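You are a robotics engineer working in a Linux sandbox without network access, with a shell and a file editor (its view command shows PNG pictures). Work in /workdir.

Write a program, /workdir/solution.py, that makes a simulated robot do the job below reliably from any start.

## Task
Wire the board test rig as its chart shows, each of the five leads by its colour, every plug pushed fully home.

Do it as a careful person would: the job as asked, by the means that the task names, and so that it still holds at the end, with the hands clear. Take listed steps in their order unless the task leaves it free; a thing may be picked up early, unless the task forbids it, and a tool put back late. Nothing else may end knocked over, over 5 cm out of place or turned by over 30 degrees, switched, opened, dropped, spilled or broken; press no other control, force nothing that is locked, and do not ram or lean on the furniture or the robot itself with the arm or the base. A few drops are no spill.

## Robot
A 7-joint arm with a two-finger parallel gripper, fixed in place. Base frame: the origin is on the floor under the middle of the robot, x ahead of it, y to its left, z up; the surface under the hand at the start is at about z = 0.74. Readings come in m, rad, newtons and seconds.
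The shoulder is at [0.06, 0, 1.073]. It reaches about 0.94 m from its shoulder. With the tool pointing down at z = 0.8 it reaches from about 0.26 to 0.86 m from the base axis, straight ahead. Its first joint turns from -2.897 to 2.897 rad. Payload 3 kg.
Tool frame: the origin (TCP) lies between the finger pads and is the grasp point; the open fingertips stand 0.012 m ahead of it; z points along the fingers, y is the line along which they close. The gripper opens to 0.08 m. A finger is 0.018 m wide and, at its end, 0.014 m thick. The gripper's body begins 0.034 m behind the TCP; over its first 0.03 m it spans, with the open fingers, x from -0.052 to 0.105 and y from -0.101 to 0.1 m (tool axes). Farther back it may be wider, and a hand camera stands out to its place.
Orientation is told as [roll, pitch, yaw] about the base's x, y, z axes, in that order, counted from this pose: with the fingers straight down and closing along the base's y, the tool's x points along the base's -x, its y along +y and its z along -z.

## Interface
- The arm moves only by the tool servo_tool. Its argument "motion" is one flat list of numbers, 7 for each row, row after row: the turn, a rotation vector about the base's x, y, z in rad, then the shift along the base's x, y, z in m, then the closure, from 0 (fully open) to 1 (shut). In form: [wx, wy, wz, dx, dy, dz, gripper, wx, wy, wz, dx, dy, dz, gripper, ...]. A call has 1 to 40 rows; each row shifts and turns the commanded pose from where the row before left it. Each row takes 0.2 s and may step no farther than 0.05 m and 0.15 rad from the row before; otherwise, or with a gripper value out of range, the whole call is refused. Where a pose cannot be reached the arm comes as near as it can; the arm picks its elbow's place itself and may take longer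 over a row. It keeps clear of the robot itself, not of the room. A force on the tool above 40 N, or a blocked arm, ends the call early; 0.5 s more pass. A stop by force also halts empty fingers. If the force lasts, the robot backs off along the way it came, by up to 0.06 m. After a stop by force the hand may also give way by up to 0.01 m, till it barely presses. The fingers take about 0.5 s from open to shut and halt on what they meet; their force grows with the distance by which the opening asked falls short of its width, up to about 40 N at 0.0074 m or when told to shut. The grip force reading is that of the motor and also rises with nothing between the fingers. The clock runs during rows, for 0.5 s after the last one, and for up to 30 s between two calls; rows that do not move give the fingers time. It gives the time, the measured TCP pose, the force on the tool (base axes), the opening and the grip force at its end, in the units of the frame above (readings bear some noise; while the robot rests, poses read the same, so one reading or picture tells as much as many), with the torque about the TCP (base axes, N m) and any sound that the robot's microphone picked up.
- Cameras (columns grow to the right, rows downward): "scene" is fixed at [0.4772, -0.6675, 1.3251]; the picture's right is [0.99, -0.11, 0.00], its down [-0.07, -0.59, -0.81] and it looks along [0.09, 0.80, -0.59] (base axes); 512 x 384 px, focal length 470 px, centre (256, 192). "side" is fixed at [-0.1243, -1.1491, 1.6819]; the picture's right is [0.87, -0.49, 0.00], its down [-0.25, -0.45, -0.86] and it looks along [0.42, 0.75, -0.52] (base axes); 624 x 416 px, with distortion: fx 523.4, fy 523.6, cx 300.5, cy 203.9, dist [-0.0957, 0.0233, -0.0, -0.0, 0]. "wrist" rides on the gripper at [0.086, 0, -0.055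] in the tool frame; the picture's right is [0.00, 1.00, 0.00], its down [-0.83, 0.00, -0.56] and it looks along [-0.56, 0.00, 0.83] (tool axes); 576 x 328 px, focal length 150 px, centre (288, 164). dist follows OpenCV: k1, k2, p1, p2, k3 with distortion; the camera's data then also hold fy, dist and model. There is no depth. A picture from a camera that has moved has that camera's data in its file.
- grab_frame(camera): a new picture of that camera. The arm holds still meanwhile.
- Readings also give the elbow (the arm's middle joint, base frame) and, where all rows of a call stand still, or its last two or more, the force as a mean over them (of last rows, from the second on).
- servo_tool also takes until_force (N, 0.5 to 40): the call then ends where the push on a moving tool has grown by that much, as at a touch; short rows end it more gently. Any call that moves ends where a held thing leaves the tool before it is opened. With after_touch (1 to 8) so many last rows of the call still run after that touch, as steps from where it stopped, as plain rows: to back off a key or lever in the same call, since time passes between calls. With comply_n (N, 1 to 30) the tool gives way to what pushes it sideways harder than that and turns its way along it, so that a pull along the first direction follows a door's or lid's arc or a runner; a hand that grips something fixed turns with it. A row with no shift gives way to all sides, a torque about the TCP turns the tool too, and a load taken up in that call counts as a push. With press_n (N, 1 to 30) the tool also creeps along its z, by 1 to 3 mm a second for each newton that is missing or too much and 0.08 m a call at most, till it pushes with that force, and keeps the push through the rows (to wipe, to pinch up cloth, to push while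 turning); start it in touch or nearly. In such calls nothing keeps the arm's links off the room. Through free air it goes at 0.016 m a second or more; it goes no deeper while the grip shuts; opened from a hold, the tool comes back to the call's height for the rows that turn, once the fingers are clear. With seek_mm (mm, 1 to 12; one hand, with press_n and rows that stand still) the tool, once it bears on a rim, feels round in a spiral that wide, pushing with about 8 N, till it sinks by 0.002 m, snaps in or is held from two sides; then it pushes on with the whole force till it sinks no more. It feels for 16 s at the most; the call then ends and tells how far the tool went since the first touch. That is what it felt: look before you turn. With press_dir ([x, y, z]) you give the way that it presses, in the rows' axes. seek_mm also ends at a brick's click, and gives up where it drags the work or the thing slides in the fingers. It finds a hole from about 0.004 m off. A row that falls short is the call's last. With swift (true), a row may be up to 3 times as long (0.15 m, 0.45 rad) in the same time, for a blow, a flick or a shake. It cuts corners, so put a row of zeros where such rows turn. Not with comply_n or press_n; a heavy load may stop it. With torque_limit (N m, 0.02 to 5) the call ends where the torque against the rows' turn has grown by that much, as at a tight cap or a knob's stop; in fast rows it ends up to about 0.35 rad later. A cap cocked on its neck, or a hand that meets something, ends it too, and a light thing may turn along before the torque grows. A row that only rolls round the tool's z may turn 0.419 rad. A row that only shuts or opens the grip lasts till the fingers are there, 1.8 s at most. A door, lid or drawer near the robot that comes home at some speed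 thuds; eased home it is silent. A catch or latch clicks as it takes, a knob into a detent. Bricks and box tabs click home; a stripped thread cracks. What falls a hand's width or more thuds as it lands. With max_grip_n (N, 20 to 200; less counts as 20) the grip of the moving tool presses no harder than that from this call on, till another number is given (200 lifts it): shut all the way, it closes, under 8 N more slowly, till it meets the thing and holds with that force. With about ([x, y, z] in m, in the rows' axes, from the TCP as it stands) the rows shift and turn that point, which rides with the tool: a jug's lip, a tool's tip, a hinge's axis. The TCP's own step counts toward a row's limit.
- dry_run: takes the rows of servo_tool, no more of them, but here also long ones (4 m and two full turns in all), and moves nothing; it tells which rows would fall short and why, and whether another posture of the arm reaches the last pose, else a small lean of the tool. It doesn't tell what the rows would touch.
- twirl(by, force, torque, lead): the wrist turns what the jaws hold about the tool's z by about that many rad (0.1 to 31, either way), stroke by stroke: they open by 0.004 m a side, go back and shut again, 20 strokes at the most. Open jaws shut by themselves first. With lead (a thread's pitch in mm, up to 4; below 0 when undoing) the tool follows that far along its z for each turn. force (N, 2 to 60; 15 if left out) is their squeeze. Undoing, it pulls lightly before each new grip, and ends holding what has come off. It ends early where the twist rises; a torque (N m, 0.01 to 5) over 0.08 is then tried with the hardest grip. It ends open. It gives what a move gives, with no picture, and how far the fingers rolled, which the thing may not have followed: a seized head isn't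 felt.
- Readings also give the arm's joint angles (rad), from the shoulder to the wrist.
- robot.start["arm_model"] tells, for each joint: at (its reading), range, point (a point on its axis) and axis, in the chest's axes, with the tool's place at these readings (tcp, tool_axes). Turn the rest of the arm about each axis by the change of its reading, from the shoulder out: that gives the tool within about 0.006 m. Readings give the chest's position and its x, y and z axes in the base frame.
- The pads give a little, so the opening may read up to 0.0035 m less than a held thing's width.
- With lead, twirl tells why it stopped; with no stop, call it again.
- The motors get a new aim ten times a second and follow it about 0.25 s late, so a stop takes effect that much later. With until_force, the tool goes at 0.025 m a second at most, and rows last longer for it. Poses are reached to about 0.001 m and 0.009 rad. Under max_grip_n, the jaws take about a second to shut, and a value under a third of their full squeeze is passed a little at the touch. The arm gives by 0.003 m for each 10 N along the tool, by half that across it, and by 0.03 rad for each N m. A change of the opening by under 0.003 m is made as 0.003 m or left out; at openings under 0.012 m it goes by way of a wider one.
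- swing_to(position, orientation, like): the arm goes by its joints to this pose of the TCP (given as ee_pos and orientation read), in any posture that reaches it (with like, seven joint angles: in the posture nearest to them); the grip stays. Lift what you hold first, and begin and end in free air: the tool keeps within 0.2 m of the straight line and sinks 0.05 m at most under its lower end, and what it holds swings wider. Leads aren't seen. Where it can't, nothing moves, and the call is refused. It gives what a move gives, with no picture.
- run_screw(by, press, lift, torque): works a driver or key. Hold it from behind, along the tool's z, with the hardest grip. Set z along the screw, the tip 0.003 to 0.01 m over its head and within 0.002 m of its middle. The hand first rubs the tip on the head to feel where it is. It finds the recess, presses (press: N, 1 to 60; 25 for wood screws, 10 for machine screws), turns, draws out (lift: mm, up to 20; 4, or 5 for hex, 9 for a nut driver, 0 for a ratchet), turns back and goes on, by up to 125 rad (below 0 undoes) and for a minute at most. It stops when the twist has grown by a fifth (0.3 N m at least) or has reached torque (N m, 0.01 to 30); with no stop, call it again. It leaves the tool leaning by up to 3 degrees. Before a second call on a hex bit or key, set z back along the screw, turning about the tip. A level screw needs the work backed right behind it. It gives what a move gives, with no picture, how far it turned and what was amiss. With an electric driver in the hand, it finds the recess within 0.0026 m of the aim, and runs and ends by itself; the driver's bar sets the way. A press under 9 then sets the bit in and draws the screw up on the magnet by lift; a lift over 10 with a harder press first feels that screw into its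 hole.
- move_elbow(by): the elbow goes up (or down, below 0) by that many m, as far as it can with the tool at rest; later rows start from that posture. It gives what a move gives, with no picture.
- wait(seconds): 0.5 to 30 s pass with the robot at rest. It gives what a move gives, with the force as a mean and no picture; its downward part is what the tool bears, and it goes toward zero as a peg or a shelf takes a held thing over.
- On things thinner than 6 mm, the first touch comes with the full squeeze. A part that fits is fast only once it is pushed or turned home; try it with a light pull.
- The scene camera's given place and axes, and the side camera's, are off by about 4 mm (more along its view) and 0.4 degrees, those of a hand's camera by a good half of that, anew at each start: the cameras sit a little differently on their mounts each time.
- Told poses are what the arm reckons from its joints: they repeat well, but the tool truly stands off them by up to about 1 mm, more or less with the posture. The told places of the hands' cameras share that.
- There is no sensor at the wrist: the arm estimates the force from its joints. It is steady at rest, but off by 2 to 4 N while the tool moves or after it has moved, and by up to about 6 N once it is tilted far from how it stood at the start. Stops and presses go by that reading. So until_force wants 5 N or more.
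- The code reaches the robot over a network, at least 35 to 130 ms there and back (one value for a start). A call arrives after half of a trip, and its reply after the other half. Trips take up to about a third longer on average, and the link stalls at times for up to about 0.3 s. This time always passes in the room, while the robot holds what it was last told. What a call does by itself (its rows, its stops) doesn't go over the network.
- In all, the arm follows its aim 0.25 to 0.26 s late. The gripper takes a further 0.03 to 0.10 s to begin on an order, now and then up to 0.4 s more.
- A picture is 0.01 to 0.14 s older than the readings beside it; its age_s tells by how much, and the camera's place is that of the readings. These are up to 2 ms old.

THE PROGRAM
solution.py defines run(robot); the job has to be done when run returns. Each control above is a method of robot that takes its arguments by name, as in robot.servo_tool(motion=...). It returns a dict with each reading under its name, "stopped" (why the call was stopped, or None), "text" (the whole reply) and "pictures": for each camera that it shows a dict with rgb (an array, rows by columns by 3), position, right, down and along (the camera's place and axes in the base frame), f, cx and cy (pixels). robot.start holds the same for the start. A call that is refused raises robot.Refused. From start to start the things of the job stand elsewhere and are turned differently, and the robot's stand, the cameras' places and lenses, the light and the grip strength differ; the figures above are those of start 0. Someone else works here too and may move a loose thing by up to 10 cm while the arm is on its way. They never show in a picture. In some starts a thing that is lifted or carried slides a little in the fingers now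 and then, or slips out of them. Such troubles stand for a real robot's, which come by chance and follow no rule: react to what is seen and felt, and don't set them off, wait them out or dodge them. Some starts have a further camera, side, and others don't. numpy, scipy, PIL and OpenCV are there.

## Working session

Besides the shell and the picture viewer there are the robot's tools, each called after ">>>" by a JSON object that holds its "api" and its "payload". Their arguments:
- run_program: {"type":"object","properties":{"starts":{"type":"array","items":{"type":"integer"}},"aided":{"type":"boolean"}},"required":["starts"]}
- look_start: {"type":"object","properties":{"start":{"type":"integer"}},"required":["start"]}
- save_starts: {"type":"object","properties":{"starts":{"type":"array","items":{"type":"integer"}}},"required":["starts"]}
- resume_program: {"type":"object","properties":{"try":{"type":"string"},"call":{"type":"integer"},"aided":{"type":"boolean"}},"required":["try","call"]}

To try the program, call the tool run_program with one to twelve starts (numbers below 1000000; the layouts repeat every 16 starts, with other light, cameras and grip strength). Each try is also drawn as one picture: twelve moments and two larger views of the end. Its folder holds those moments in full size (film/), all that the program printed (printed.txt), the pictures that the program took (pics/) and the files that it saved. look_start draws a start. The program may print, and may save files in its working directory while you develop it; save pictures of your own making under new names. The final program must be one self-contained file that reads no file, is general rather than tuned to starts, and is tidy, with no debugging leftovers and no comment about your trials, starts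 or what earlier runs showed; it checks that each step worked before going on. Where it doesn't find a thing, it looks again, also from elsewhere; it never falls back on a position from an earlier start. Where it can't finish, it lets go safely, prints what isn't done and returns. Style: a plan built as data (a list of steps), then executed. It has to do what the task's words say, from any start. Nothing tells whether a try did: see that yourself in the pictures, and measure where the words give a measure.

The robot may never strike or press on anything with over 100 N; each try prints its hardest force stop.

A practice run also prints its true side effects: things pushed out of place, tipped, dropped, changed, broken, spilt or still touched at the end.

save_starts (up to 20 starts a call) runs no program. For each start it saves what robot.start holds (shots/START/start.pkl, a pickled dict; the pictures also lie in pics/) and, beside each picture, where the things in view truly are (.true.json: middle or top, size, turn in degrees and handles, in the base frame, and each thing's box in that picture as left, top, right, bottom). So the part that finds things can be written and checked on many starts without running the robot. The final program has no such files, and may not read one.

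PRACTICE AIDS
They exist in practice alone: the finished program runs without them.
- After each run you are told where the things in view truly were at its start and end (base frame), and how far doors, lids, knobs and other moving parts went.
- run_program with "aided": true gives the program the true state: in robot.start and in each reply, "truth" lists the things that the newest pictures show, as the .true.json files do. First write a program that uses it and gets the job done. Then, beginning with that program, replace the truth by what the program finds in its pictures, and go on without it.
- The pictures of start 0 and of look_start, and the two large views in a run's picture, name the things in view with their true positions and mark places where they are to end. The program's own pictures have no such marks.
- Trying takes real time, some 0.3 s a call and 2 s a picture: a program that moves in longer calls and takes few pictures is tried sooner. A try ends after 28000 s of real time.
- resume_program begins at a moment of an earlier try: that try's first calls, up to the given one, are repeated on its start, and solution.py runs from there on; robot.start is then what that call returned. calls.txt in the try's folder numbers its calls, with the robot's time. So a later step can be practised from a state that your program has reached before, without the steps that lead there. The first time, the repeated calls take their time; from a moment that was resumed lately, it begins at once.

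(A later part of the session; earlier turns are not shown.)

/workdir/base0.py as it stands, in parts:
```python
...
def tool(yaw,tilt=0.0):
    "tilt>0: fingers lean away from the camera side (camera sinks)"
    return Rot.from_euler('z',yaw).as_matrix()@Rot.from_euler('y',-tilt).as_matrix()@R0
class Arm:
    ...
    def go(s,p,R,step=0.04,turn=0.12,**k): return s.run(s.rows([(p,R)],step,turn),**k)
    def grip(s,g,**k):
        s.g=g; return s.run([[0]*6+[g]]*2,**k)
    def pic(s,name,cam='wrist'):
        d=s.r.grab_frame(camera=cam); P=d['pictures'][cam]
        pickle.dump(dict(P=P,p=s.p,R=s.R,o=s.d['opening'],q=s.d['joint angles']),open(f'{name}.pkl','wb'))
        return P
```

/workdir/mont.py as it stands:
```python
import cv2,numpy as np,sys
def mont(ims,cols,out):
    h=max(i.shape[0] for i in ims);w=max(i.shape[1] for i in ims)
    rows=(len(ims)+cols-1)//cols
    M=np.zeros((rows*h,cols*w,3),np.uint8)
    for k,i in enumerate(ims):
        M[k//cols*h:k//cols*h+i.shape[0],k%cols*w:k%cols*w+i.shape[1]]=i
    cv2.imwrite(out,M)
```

```bash
cd /workdir; ls runs/002_start0 runs/002_start0/pics | head -70 | tr '\n' ' '; head -20 runs/002_start0/printed.txt; head -5 runs/002_start0/calls.txt; cat >> mont.py <<'E'
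import pickle
def L(f): return pickle.load(open(f,'rb'))
def bgr(f): return L(f)['P']['rgb'][...,::-1].copy()
def up(im,s): return cv2.resize(im,None,fx=s,fy=s,interpolation=cv2.INTER_CUBIC)
E
python3 -c "
from mont import *
mont([up(bgr(f'runs/002_start0/e{k}.pkl')[90:280,168:408],2.2) for k in range(8)],4,'v/a.png')
mont([up(bgr(f'runs/002_start0/e{k}.pkl')[40:290,128:448],2.1) for k in range(8,14)],3,'v/b.png')
"
```

```text
runs/002_start0: calls.txt e0.pkl e1.pkl e10.pkl e11.pkl e12.pkl e13.pkl e2.pkl e3.pkl e4.pkl e5.pkl e6.pkl e7.pkl e8.pkl e9.pkl film film.png pics printed.txt s.pkl sd.pkl solution.py  runs/002_start0/pics: 000_scene.json 000_scene.png 000_side.json 000_side.png 000_wrist.json 000_wrist.png 002_wrist.json 002_wrist.png 007_wrist.json 007_wrist.png 012_wrist.json 012_wrist.png 017_wrist.json 017_wrist.png 022_wrist.json 022_wrist.png 026_wrist.json 026_wrist.png 031_wrist.json 031_wrist.png 036_wrist.json 036_wrist.png 041_wrist.json 041_wrist.png 046_wrist.json 046_wrist.png 050_wrist.json 050_wrist.png 055_wrist.json 055_wrist.png 060_wrist.json 060_wrist.png 064_wrist.json 064_wrist.png 069_wrist.json 069_wrist.png 070_scene.json 070_scene.png 071_side.json 071_side.png clock: 1.0
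ee_pos: [0.4996, -0.0003, 0.9502]
orientation: [0.0, -0.002, 0.0]
force: [1.1, -0.6, -0.2]
moment: [0.18, 0.09, 0.01]
opening: 0.0801
grip_force: 0.1
joint angles: [0.0, -0.131, 0.0, 2.571, 0.002, 0.7, -0.002]
elbow: [0.0999, 0.0001, 1.397]
joints allow a turn about the tool's z of: [2.094, -3.665]
chest position: [-0.0004, 0.0001, 1.0731]
chest axes: [[1.0, 0.0, 0.0001], [0.0, 1.0, 0.0], [-0.0001, 0.0, 1.0]]
dict_keys(['stopped', 'text', 'clock', 'ee_pos', 'orientation', 'force', 'moment', 'opening', 'grip_force', 'joint angles', 'elbow', "joints allow a turn about the tool's z of", 'chest position', 'chest axes', 'pictures']) dict_keys([]) 0.19703173637390137
taken
dict_keys(['stopped', 'text', 'taken', 'pictures']) 0.2894761562347412
0 [0.489, 0.262, 0.79] [0.4891 0.2622 0.7902] [0.0, 0.003, 1.569] [0.6, -0.6, 1.6] [0.34, 0.428, 0.18, 2.361, -0.216, 0.368, -0.864] 6.7
1 [0.489, 0.262, 0.765] [0.4896 0.2618 0.7646] [0.0, -0.002, 0.011] [-0.2, -0.8, -0.2] [0.559, 0.489, -0.009, 2.349, 0.012, 0.302, 0.529] 12.4
2 [0.489, 0.262, 0.765] [0.4888 0.2628 0.765 ] [-0.004, -0.009, -1.571] [0.3, -0.8, 1.0] [0.888, 0.515, -0.279, 2.33, 0.396, 0.347, 1.84] 18.2
3 [0.474, -0.129, 0.765] [ 0.4742 -0.1291  0.7645] [-0.006, 0.0, -1.918] [0.0, 0.4, -0.2] [0.204, 0.436, -0.38, 2.531, 0.658, 0.262, 1.133] 23.1
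4 [0.514, -0.144, 0.765] [ 0.5135 -0.1442  0.7653] [0.002, -0.007, -1.917] [-0.8, -1.0, 0.3] [0.211, 0.504, -0.415, 2.405, 0.623, 0.326, 1.162] 26.2
1 1.0 s servo_tool
2 1.0 s grab_frame
3 2.0 s servo_tool
4 5.3 s servo_tool
5 6.7 s servo_tool
```

View /workdir/v/a.png

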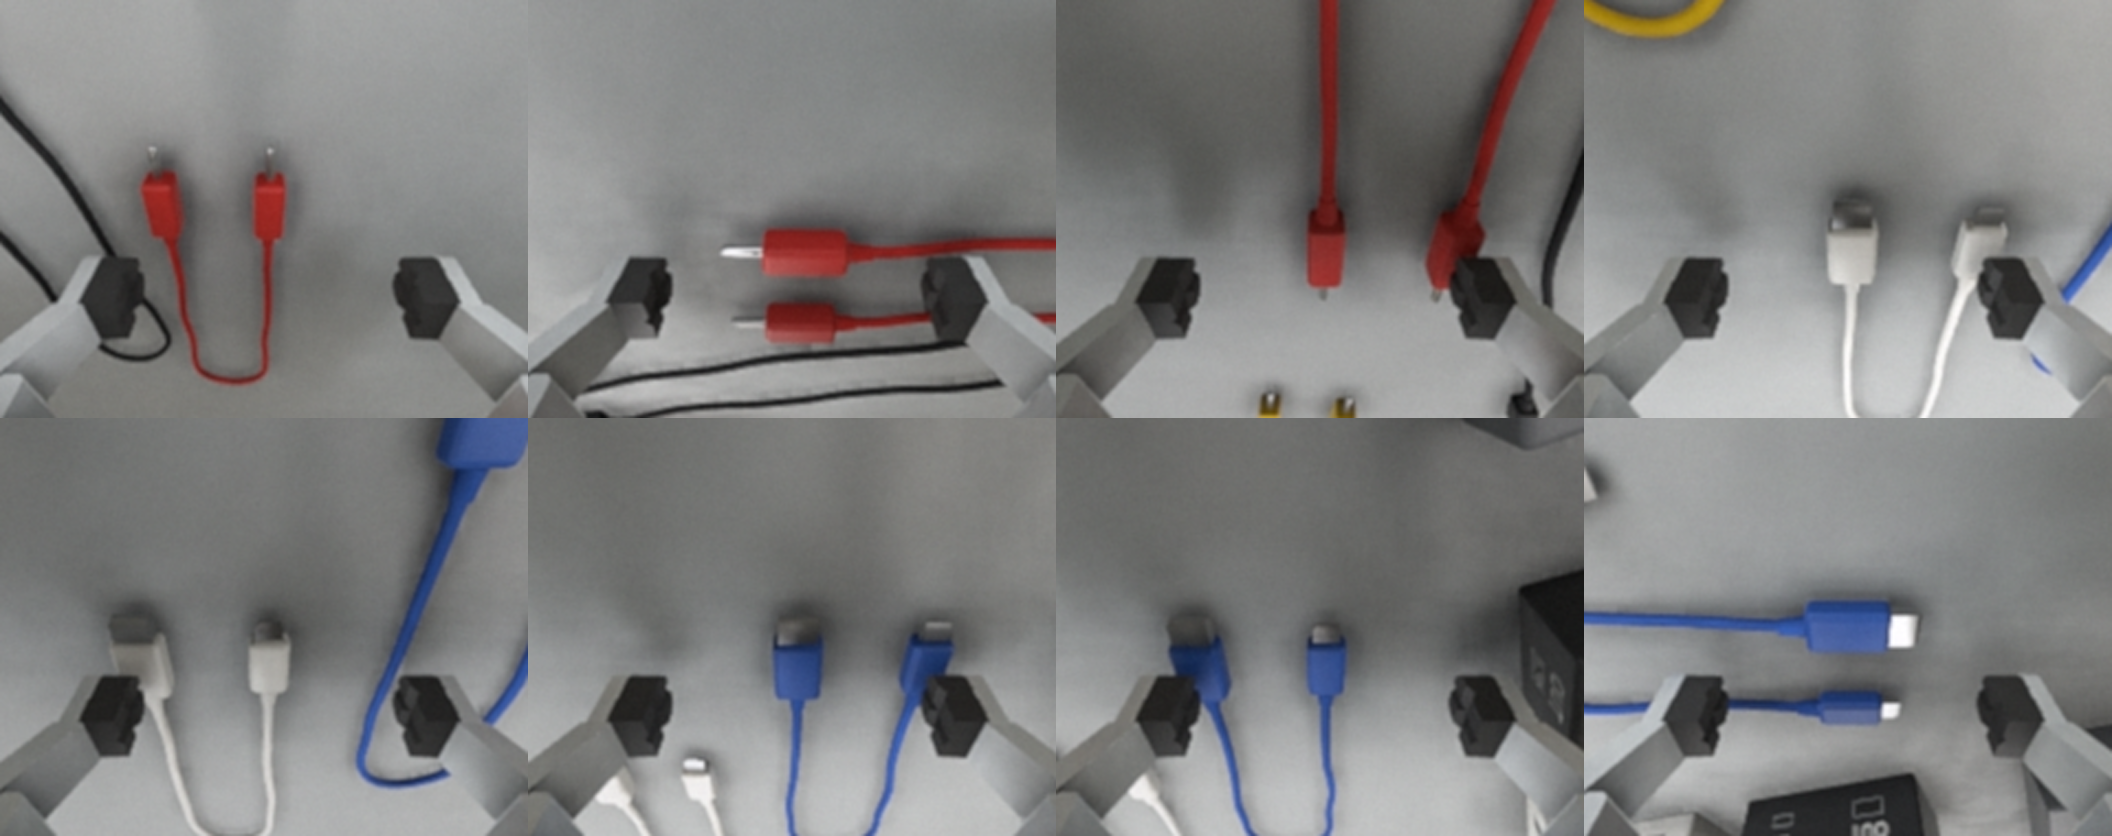

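View /workdir/v/b.png

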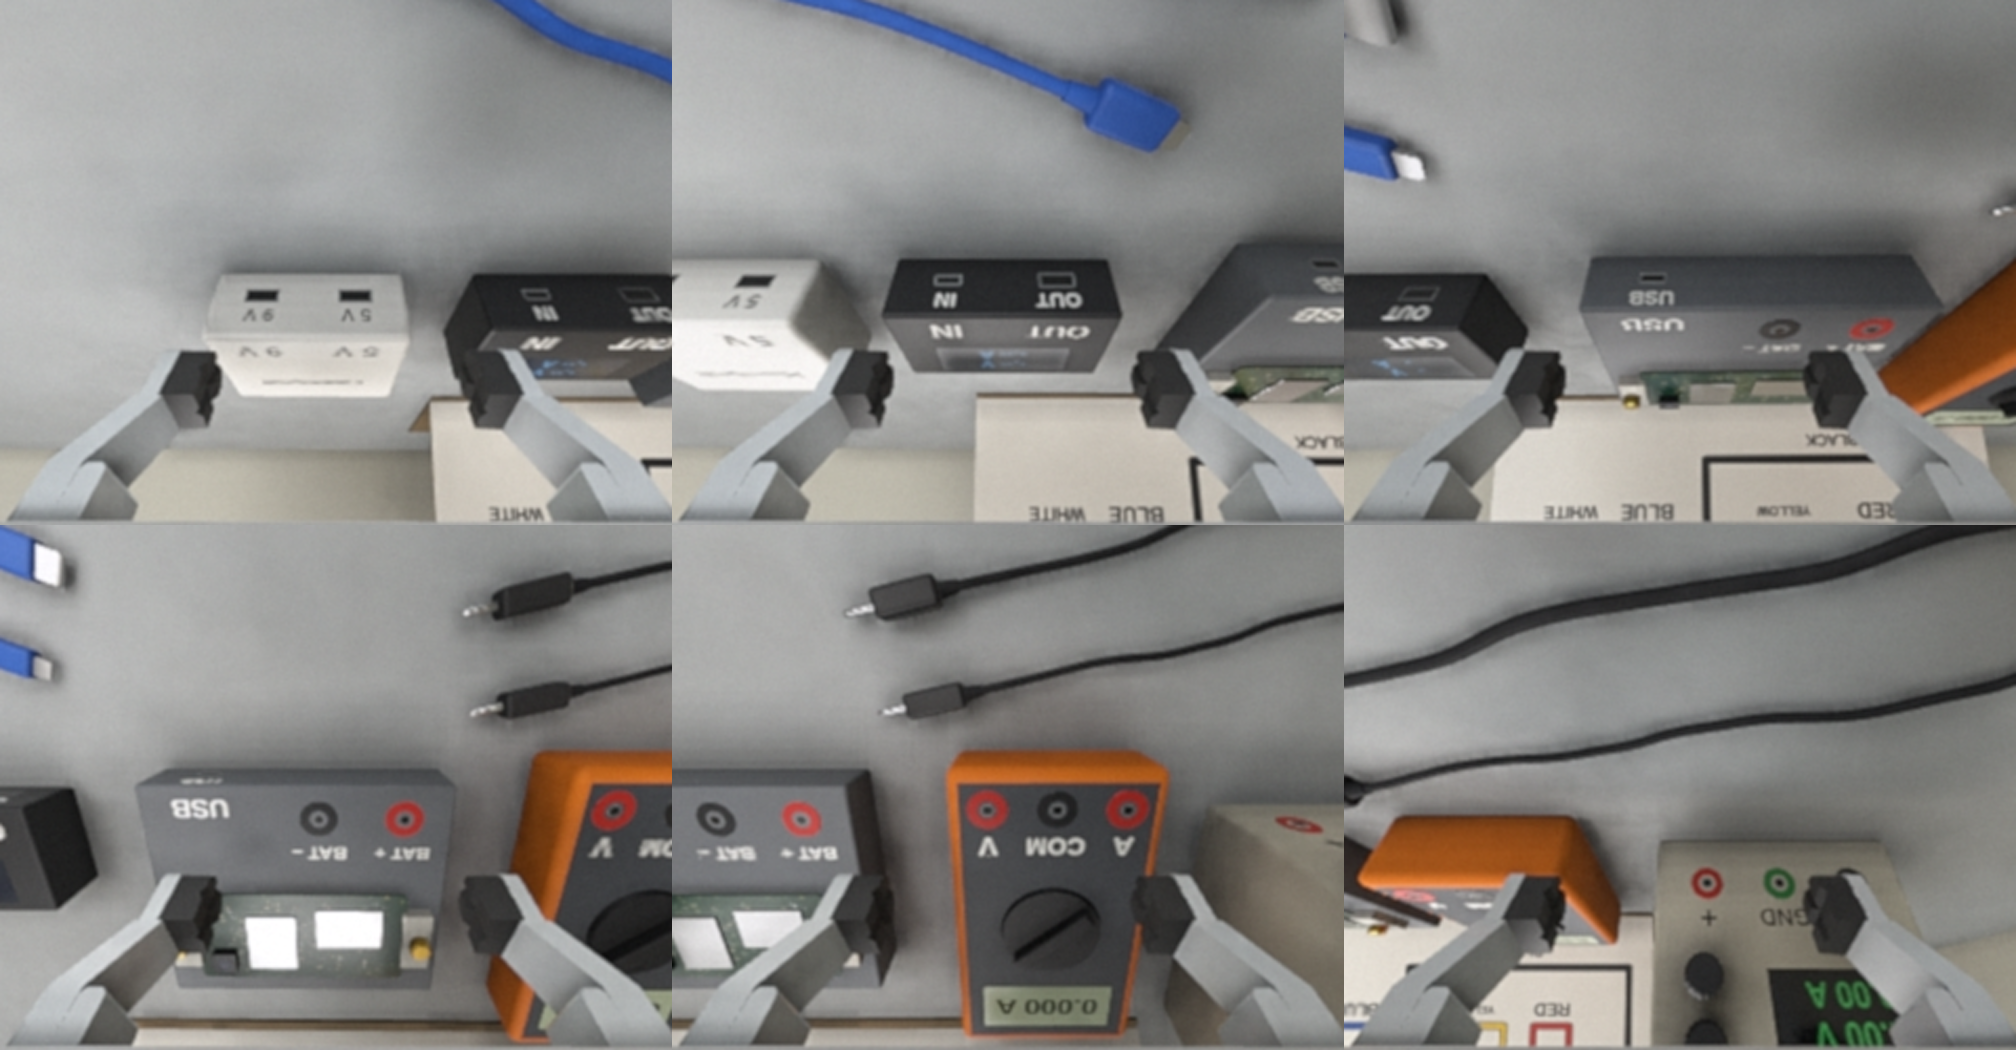

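```bash
cd /workdir; cat base0.py > solution.py; cat >> solution.py <<'E'
def run(robot):
    a=Arm(robot); D=math.radians
    k=0
    def view(target,yaw,tilt,dist,off=0.0):
        nonlocal k
        R=tool(D(yaw),D(tilt))
        c=np.array(target)-R@np.array([-0.56,0,0.83])*dist - R@np.array([0.83,0,0.56])*off
        p=c-R@np.array([0.086,0,-0.055])
        a.go(p,R,step=0.03); a.run([[0]*6+[a.g]]*2)
        print(k,np.round(p,3),a.p,a.d['orientation'])
        a.pic(f'e{k}'); k+=1
    a.go([0.55,-0.2,0.9],tool(0))
    for y in (-0.24,-0.13,-0.02):
        for yaw in (-30,0,30):
            view([0.71,y,0.755],yaw,15,0.14)
    for y in (0.05,0.17):
        for yaw in (-30,0,30):
            view([0.72,y,0.77],yaw,-15,0.15)
    a.go([0.6,0.2,0.87],tool(0))
    for yaw in (-30,0,30):
        view([0.73,0.30,0.765],yaw,20,0.17)
    a.go([0.6,0.2,0.95],tool(0))
    for y in (0.3,0.15,0,-0.15):
        view([0.72,y,0.75],0,-25,0.28)
    a.go([0.5,0.0,0.9],tool(0))
    for g in (0,0.3,0.6,0.8,1.0):
        a.grip(g); a.pic(f'g{int(g*10)}'); print(g,a.d['opening'],a.d['grip_force'])
    a.grip(0)
    for j,(yaw,tilt) in enumerate([(0,0),(90,0),(180,0),(-90,0)]):
        a.go([0.45,-0.3,0.9],tool(0));a.go([0.45,-0.3,0.9],tool(D(yaw)/2)); a.go([0.45,-0.3,0.9],tool(D(yaw),D(tilt))); a.pic(f's{j}','scene'); a.go([0.45,-0.3,0.9],tool(D(yaw)/2))
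E
```

```text
(no output)
```

>>> {"api": "run_program", "payload": {"starts": [0]}}

```text
start 0: the program ran to its end; ended at 112 s after 101 calls; force stops 2, the hardest at 50 N; side effects: none; picture: runs/003_start0/film.png
truly, at the start (base frame, m): red test lead middle [0.512, 0.359, 0.743]; red banana plug middle [0.489, 0.262, 0.746], turned 179.0 degrees; red banana plug middle [0.531, 0.261, 0.746], turned 179.0 degrees; yellow test lead middle [0.467, 0.023, 0.743]; yellow banana plug middle [0.458, 0.128, 0.746], turned -7.0 degrees; yellow banana plug middle [0.5, 0.123, 0.746], turned -7.0 degrees; black test lead middle [0.59, 0.277, 0.742]; black banana plug middle [0.601, 0.125, 0.746], turned -168.0 degrees; black banana plug middle [0.642, 0.134, 0.746], turned -168.0 degrees; white usb lead middle [0.462, -0.226, 0.742]; white wide usb plug middle [0.474, -0.129, 0.744], turned -20.0 degrees; white small usb plug middle [0.514, -0.144, 0.744], turned -20.0 degrees; blue usb lead middle [0.569, -0.185, 0.742]; blue wide usb plug middle [0.583, -0.085, 0.744], turned -20.0 degrees; blue small usb plug middle [0.622, -0.099, 0.744], turned -20.0 degrees
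truly, at the end (base frame, m): red test lead middle [0.512, 0.359, 0.743]; red banana plug middle [0.489, 0.262, 0.746], turned 179.0 degrees; red banana plug middle [0.531, 0.261, 0.746], turned 179.0 degrees; yellow test lead middle [0.467, 0.023, 0.743]; yellow banana plug middle [0.458, 0.128, 0.746], turned -7.0 degrees; yellow banana plug middle [0.5, 0.123, 0.746], turned -7.0 degrees; black test lead middle [0.59, 0.277, 0.742]; black banana plug middle [0.601, 0.125, 0.746], turned -168.0 degrees; black banana plug middle [0.642, 0.134, 0.746], turned -168.0 degrees; white usb lead middle [0.462, -0.226, 0.742]; white wide usb plug middle [0.474, -0.129, 0.744], turned -20.0 degrees; white small usb plug middle [0.514, -0.144, 0.744], turned -20.0 degrees; blue usb lead middle [0.569, -0.185, 0.742]; blue wide usb plug middle [0.583, -0.085, 0.744], turned -20.0 degrees; blue small usb plug middle [0.622, -0.099, 0.744], turned -20.0 degrees
0 [ 0.703 -0.236  0.816] [ 0.702  -0.2355  0.8167] [-0.004, -0.266, -0.523]
1 [ 0.702 -0.24   0.816] [ 0.7019 -0.2402  0.8163] [-0.002, -0.26, -0.002]
2 [ 0.703 -0.244  0.816] [ 0.7024 -0.2448  0.8164] [0.007, -0.26, 0.52]
3 [ 0.703 -0.126  0.816] [ 0.7024 -0.1258  0.8169] [-0.005, -0.258, -0.52]
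4 [ 0.702 -0.13   0.816] [ 0.7015 -0.1299  0.815 ] [0.003, -0.264, -0.004]
5 [ 0.703 -0.134  0.816] [ 0.7021 -0.1346  0.8168] [0.0, -0.262, 0.526]
6 [ 0.703 -0.016  0.816] [ 0.7031 -0.0156  0.8157] [-0.005, -0.269, -0.519]
7 [ 0.702 -0.02   0.816] [ 0.7019 -0.0194  0.8158] [0.004, -0.258, -0.007]
8 [ 0.703 -0.024  0.816] [ 0.702  -0.0252  0.8168] [-0.002, -0.26, 0.525]
9 [0.737 0.04  0.837] [0.7369 0.04   0.8367] [0.0, 0.256, -0.518]
10 [0.74  0.05  0.837] [0.7401 0.0501 0.8363] [0.002, 0.266, -0.005]
11 [0.737 0.06  0.837] [0.7368 0.0601 0.8367] [-0.003, 0.265, 0.527]
12 [0.737 0.16  0.837] [0.7377 0.1601 0.8371] [0.004, 0.262, -0.527]
13 [0.74  0.17  0.837] [0.74   0.1699 0.8367] [0.0, 0.262, 0.001]
14 [0.737 0.18  0.837] [0.7375 0.1798 0.8363] [0.004, 0.262, 0.527]
STOP stopped in row 6: the force on the tool passed its limit at 50 N (the readings are from after the stop); the commanded pose is now the measured one
15 [0.697 0.319 0.843] [0.6645 0.2837 0.8528] [-0.025, -0.241, -0.37]
STOP stopped in row 4: the force on the tool passed its limit at 50 N (the readings are from after the stop); the commanded pose is now the measured one
16 [0.692 0.3   0.843] [0.6736 0.2836 0.8505] [-0.002, -0.285, -0.176]
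17 [0.697 0.281 0.843] [0.6978 0.2804 0.8416] [-0.012, -0.351, 0.513]
18 [0.731 0.3   0.941] [0.7187 0.2909 0.9417] [-0.002, 0.398, 0.002]
19 [0.731 0.15  0.941] [0.7304 0.1499 0.941 ] [0.003, 0.435, 0.0]
20 [0.731 0.    0.941] [0.7314 0.     0.9409] [-0.005, 0.436, -0.002]
21 [ 0.731 -0.15   0.941] [ 0.7308 -0.1503  0.9402] [0.0, 0.442, 0.002]
0 0.0801 0.0
0.3 0.0559 0.0
0.6 0.032 0.1
0.8 0.0161 0.1
1.0 0.0 31.5
```

```bash
cd /workdir; ls runs; tail -8 runs/003_start0/printed.txt; python3 -c "
from mont import *
mont([up(bgr(f'runs/003_start0/s{k}.pkl')[0:330,90:400],1.6) for k in range(4)]+[up(bgr(f'runs/003_start0/g{k}.pkl')[130:328,194:382],2.6) for k in (0,6,8,10)],4,'v/a.png')
"
```

```text
002_start0
003_start0
19 [0.731 0.15  0.941] [0.7304 0.1499 0.941 ] [0.003, 0.435, 0.0]
20 [0.731 0.    0.941] [0.7314 0.     0.9409] [-0.005, 0.436, -0.002]
21 [ 0.731 -0.15   0.941] [ 0.7308 -0.1503  0.9402] [0.0, 0.442, 0.002]
0 0.0801 0.0
0.3 0.0559 0.0
0.6 0.032 0.1
0.8 0.0161 0.1
1.0 0.0 31.5
```

View /workdir/v/a.png

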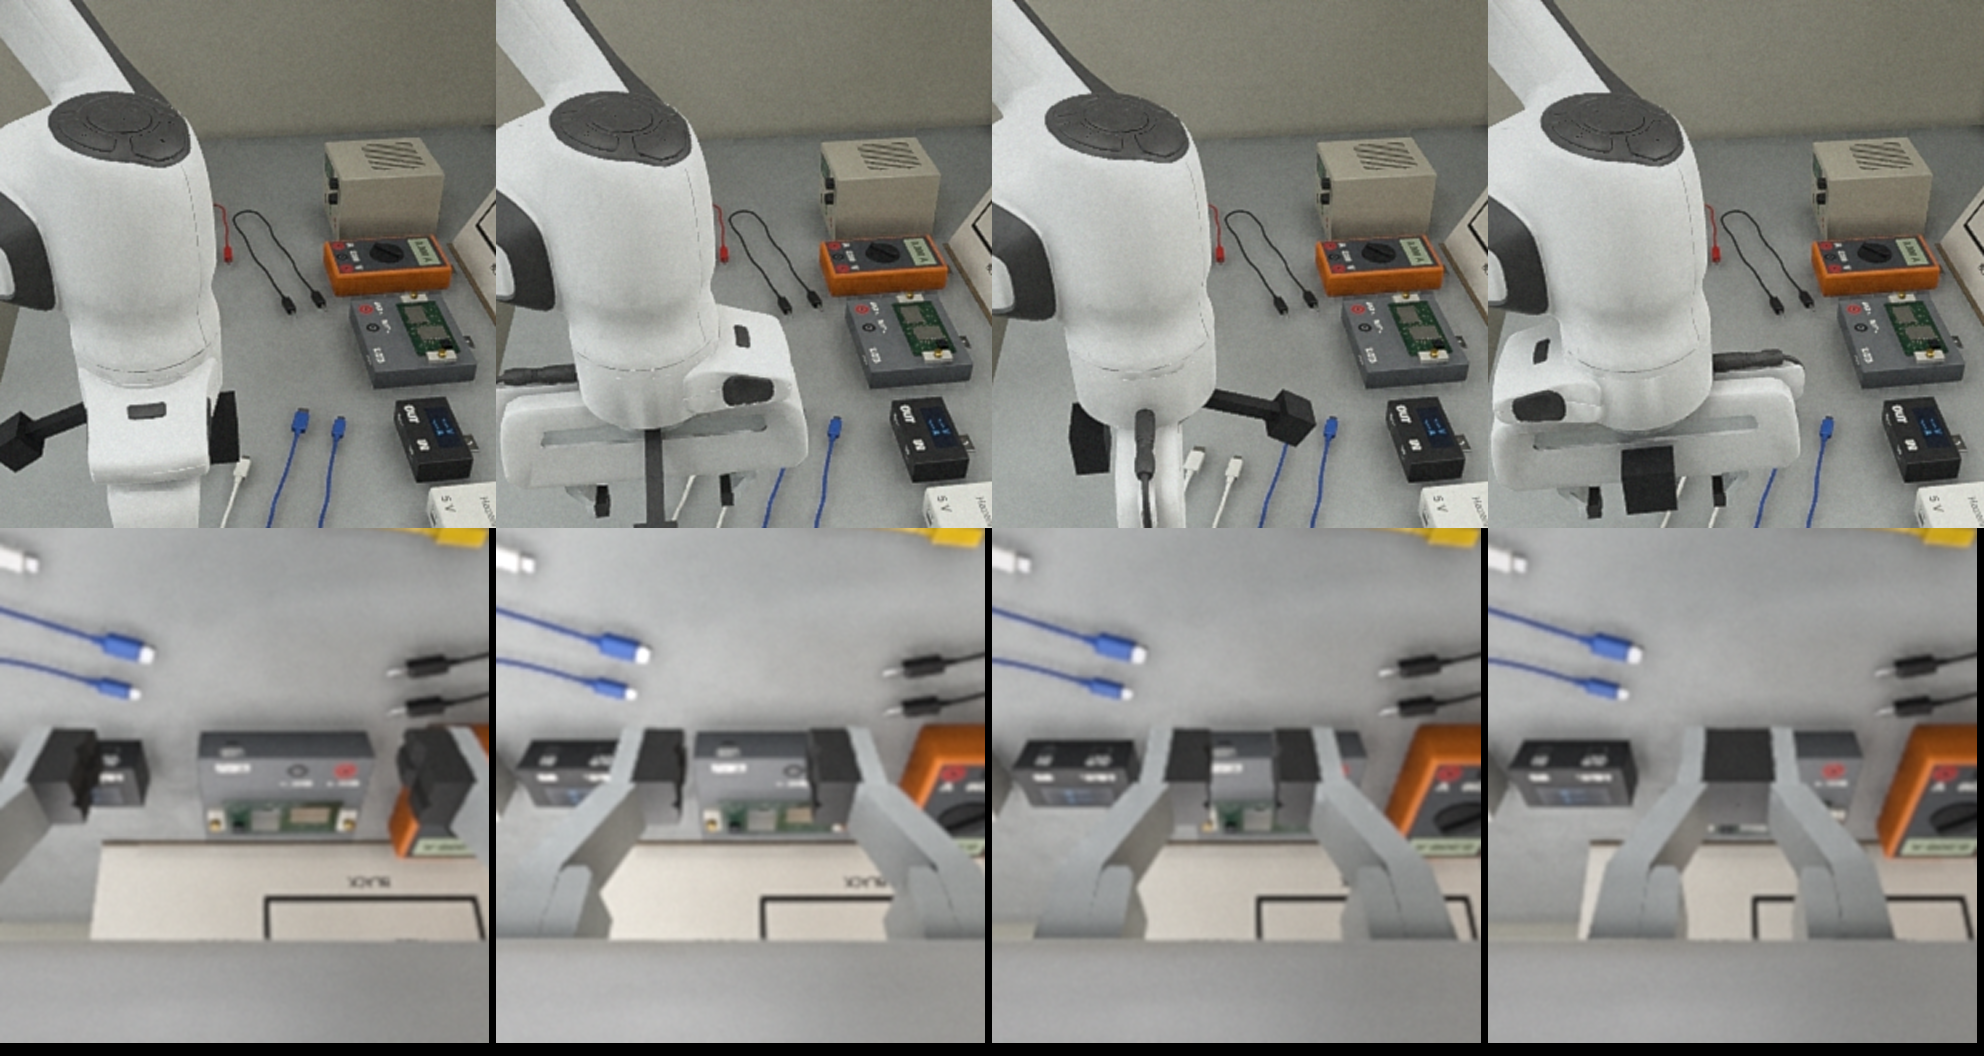

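```bash
cd /workdir; cat > tools.py <<'E'
from mont import *
import numpy as np, cv2, json
np.set_printoptions(precision=4,suppress=True,linewidth=160)
def camR(P):
    R=np.stack([P['right'],P['down'],P['along']]); u,s,v=np.linalg.svd(R); return u@v
def proj(P,X):
    c=(np.asarray(X)-P['position'])@camR(P).T
    return np.stack([P['cx']+P['f']*c[...,0]/c[...,2],P['cy']+P['f']*c[...,1]/c[...,2]],-1)-0.5
def ortho(P,o,u,v,ru,rv,res):
    a=np.arange(ru[0],ru[1],res)+res/2;b=np.arange(rv[0],rv[1],res)+res/2
    X=np.array(o)+a[None,:,None]*np.array(u)+b[:,None,None]*np.array(v)
    m=proj(P,X).astype(np.float32)
    return cv2.remap(P['rgb'],m[...,0],m[...,1],cv2.INTER_CUBIC)
def grid(im,ru,rv,res,step=0.01):
    im=im[...,::-1].copy(); ov=im.copy()
    for k in range(int(np.ceil(ru[0]/step)),int(ru[1]/step)+1):
        x=int(round((k*step-ru[0])/res)); cv2.line(ov,(x,0),(x,im.shape[0]),(255,255,0),1); cv2.putText(im,str(int(round(k*step*1000))),(x+1,10),0,0.33,(0,0,255),1)
    for k in range(int(np.ceil(rv[0]/step)),int(rv[1]/step)+1):
        y=int(round((k*step-rv[0])/res)); cv2.line(ov,(0,y),(im.shape[1],y),(255,255,0),1); cv2.putText(im,str(int(round(k*step*1000))),(0,y-1),0,0.33,(0,0,255),1)
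    return cv2.addWeighted(im,0.8,ov,0.2,0)
E
cat > t1.py <<'E'
from tools import *
V=[L(f'runs/003_start0/e{k}.pkl')['P'] for k in range(22)]
def sweep(views,o,u,v,ru,rv,n,rng):
    best=[]
    for t in rng:
        I=[ortho(V[k],np.array(o)+t*np.array(n),u,v,ru,rv,0.0005).astype(float).mean(2) for k in views]
        I=[(i-i.mean())/i.std() for i in I]
        best.append(np.var(I,0).mean())
    k=np.argmin(best); return rng[k],best[k]
X,Y,Z=np.eye(3)
print('hub front',sweep([0,1,2],[0,0,0],-Y,-Z,(0.21,0.28),(-0.77,-0.745),X,np.arange(0.69,0.74,0.0005)))
print('tester front',sweep([3,4,5],[0,0,0],-Y,-Z,(0.11,0.17),(-0.77,-0.745),X,np.arange(0.69,0.74,0.0005)))
print('board front',sweep([6,7,8],[0,0,0],-Y,-Z,(0.0,0.05),(-0.765,-0.745),X,np.arange(0.69,0.74,0.0005)))
print('board top',sweep([9,10,11],[0,0,0],-Y,-X,(-0.08,0.04),(-0.745,-0.715),Z,np.arange(0.75,0.79,0.0005)))
print('meter top',sweep([12,13,14],[0,0,0],-Y,-X,(-0.19,-0.13),(-0.74,-0.705),Z,np.arange(0.75,0.79,0.0005)))
print('hub top',sweep([20,21,1],[0,0,0],-Y,-X,(0.21,0.28),(-0.76,-0.72),Z,np.arange(0.75,0.79,0.0005)))
print('tester top',sweep([20,21,4],[0,0,0],-Y,-X,(0.11,0.17),(-0.75,-0.72),Z,np.arange(0.75,0.79,0.0005)))
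print('supply top',sweep([18,19],[0,0,0],-Y,-X,(-0.34,-0.25),(-0.80,-0.73),Z,np.arange(0.8,0.89,0.0005)))
V.append(L('runs/002_start0/e13.pkl')['P'])
print('supply front',sweep([16,17,22],[0,0,0],-Y,-Z,(-0.32,-0.25),(-0.79,-0.75),X,np.arange(0.69,0.76,0.0005)))
mont([bgr(f'runs/003_start0/e{k}.pkl') for k in (15,16,17,18,19,21)],3,'v/a.png')
E
python3 t1.py
```

```text
hub front (np.float64(0.69), np.float64(0.2594507514799703))
tester front (np.float64(0.7009999999999987), np.float64(0.35137635621213653))
board front (np.float64(0.7399999999999944), np.float64(0.2513238156969214))
board top (np.float64(0.7564999999999993), np.float64(0.10409853510320331))
meter top (np.float64(0.7764999999999971), np.float64(0.05154976463219027))
hub top (np.float64(0.7744999999999973), np.float64(0.1403180805922312))
tester top (np.float64(0.7699999999999978), np.float64(0.033580550235186316))
supply top (np.float64(0.8034999999999997), np.float64(0.1859336748026828))
supply front (np.float64(0.6944999999999995), np.float64(0.18730154285886447))
```

View /workdir/v/a.png

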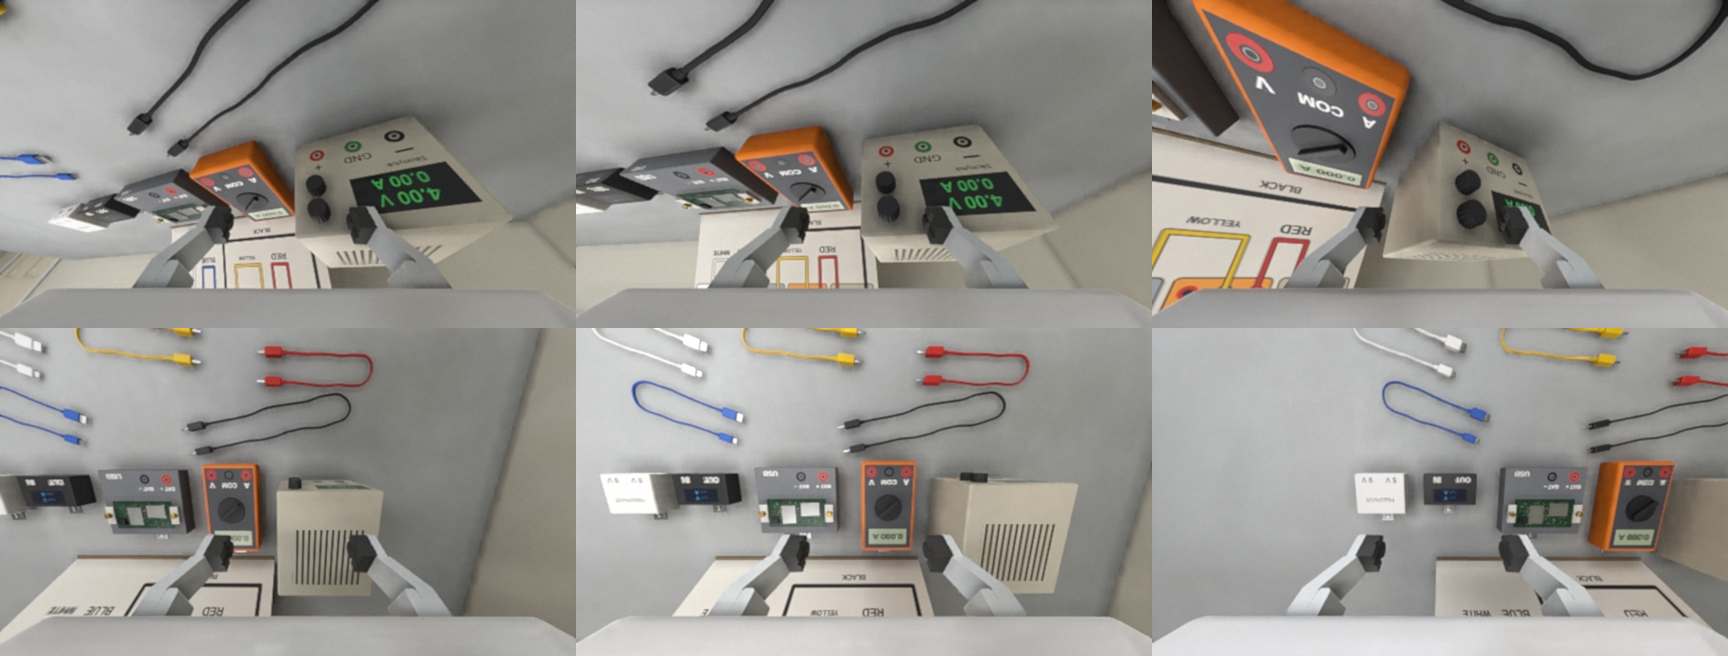

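```bash
cd /workdir; cat > t1.py <<'E'
from tools import *
V=[L(f'runs/003_start0/e{k}.pkl')['P'] for k in range(22)]
X,Y,Z=np.eye(3)
ims=[]
for k,ru in [(21,(0.0,0.32)),(20,(-0.16,0.16)),(18,(-0.40,-0.08))]:
    rv=(-0.87,-0.67)
    ims.append(grid(ortho(V[k],[0,0,0.74],-Y,-X,ru,rv,0.0005),ru,rv,0.0005,0.02))
for k,ru,z in [(21,(0.0,0.32),0.772),(19,(-0.24,0.08),0.7765),(18,(-0.40,-0.08),0.84)]:
    rv=(-0.87,-0.67)
    ims.append(grid(ortho(V[k],[0,0,z],-Y,-X,ru,rv,0.0005),ru,rv,0.0005,0.02))
mont(ims,3,'v/a.png')
E
python3 t1.py
```

```text
(no output)
```

View /workdir/v/a.png

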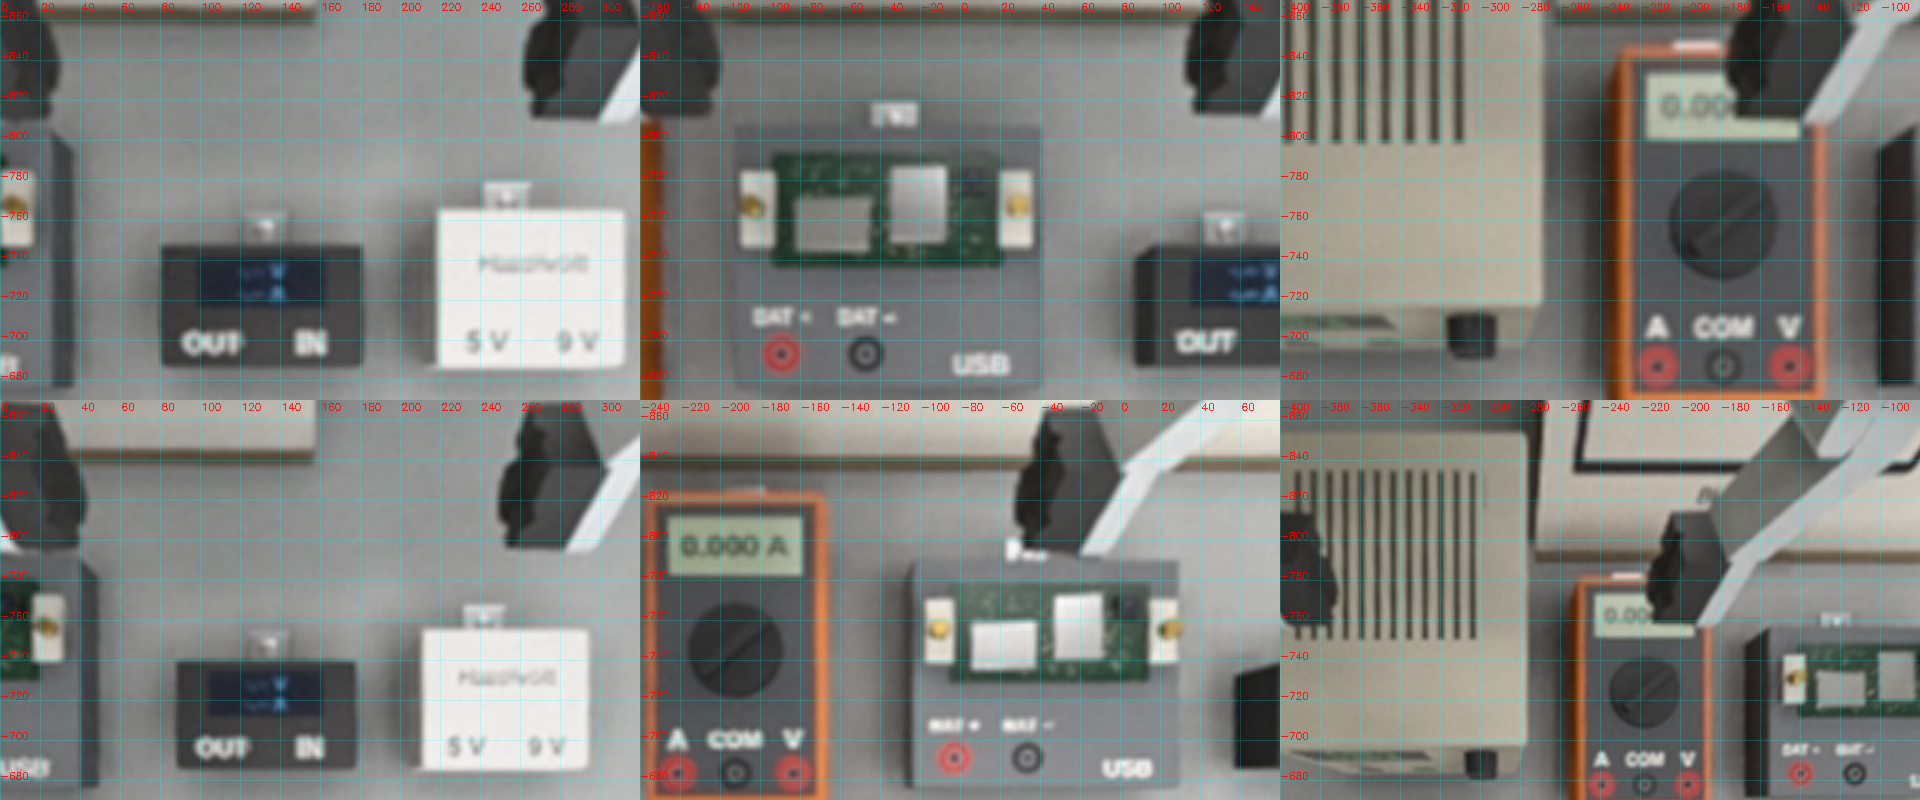

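```bash
cd /workdir; cat > t1.py <<'E'
from tools import *
from scipy.optimize import least_squares
from scipy.spatial.transform import Rotation as Rot
V=[L(f'runs/003_start0/e{k}.pkl')['P'] for k in range(22)]+[L(f'runs/002_start0/e{k}.pkl')['P'] for k in range(8,14)]
X,Y,Z=np.eye(3)
def sweep(views,o,u,v,ru,rv,n,rng):
    best=[]
    for t in rng:
        I=[ortho(V[k],np.array(o)+t*np.array(n),u,v,ru,rv,0.0005).astype(float).mean(2) for k in views]
        I=[(i-i.mean())/i.std() for i in I]
        best.append(np.var(I,0).mean())
    k=np.argmin(best); return rng[k],best[k]
r=np.arange(0.66,0.72,0.0005)
S=[]
for nm,vs,ru,rv in [('hub',[0,1,2,22],(0.215,0.28),(-0.768,-0.745)),('tester',[3,4,5,23],(0.095,0.165),(-0.768,-0.745)),('board',[6,7,8,24],(-0.02,0.02),(-0.762,-0.745)),('supply',[15,16,17,27],(-0.345,-0.285),(-0.79,-0.755))]:
    x,e=sweep(vs,[0,0,0],-Y,-Z,ru,rv,X,r); print(nm,x,e)
    ru=((ru[0]+ru[1])/2-0.06,(ru[0]+ru[1])/2+0.06); rv=(-0.80,-0.735)
    S+=[grid(ortho(V[k],[x,0,0],-Y,-Z,ru,rv,0.00025),ru,rv,0.00025) for k in vs]
print('board top',sweep([9,10,11,25],[0,0,0],-Y,-X,(-0.1,0.02),(-0.715,-0.682),Z,np.arange(0.75,0.79,0.0005)))
print('meter top',sweep([12,13,14,26],[0,0,0],-Y,-X,(-0.23,-0.16),(-0.71,-0.675),Z,np.arange(0.75,0.79,0.0005)))
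mont(S,4,'v/a.png')
E
python3 t1.py
```

```text
hub 0.6854999999999972 0.0797732095512668
tester 0.6849999999999973 0.10739299765795841
board 0.6754999999999983 0.1310584234849279
supply 0.6944999999999962 0.07771056666192223
board top (np.float64(0.767999999999998), np.float64(0.07581431925071891))
meter top (np.float64(0.7764999999999971), np.float64(0.08996082943719459))
```

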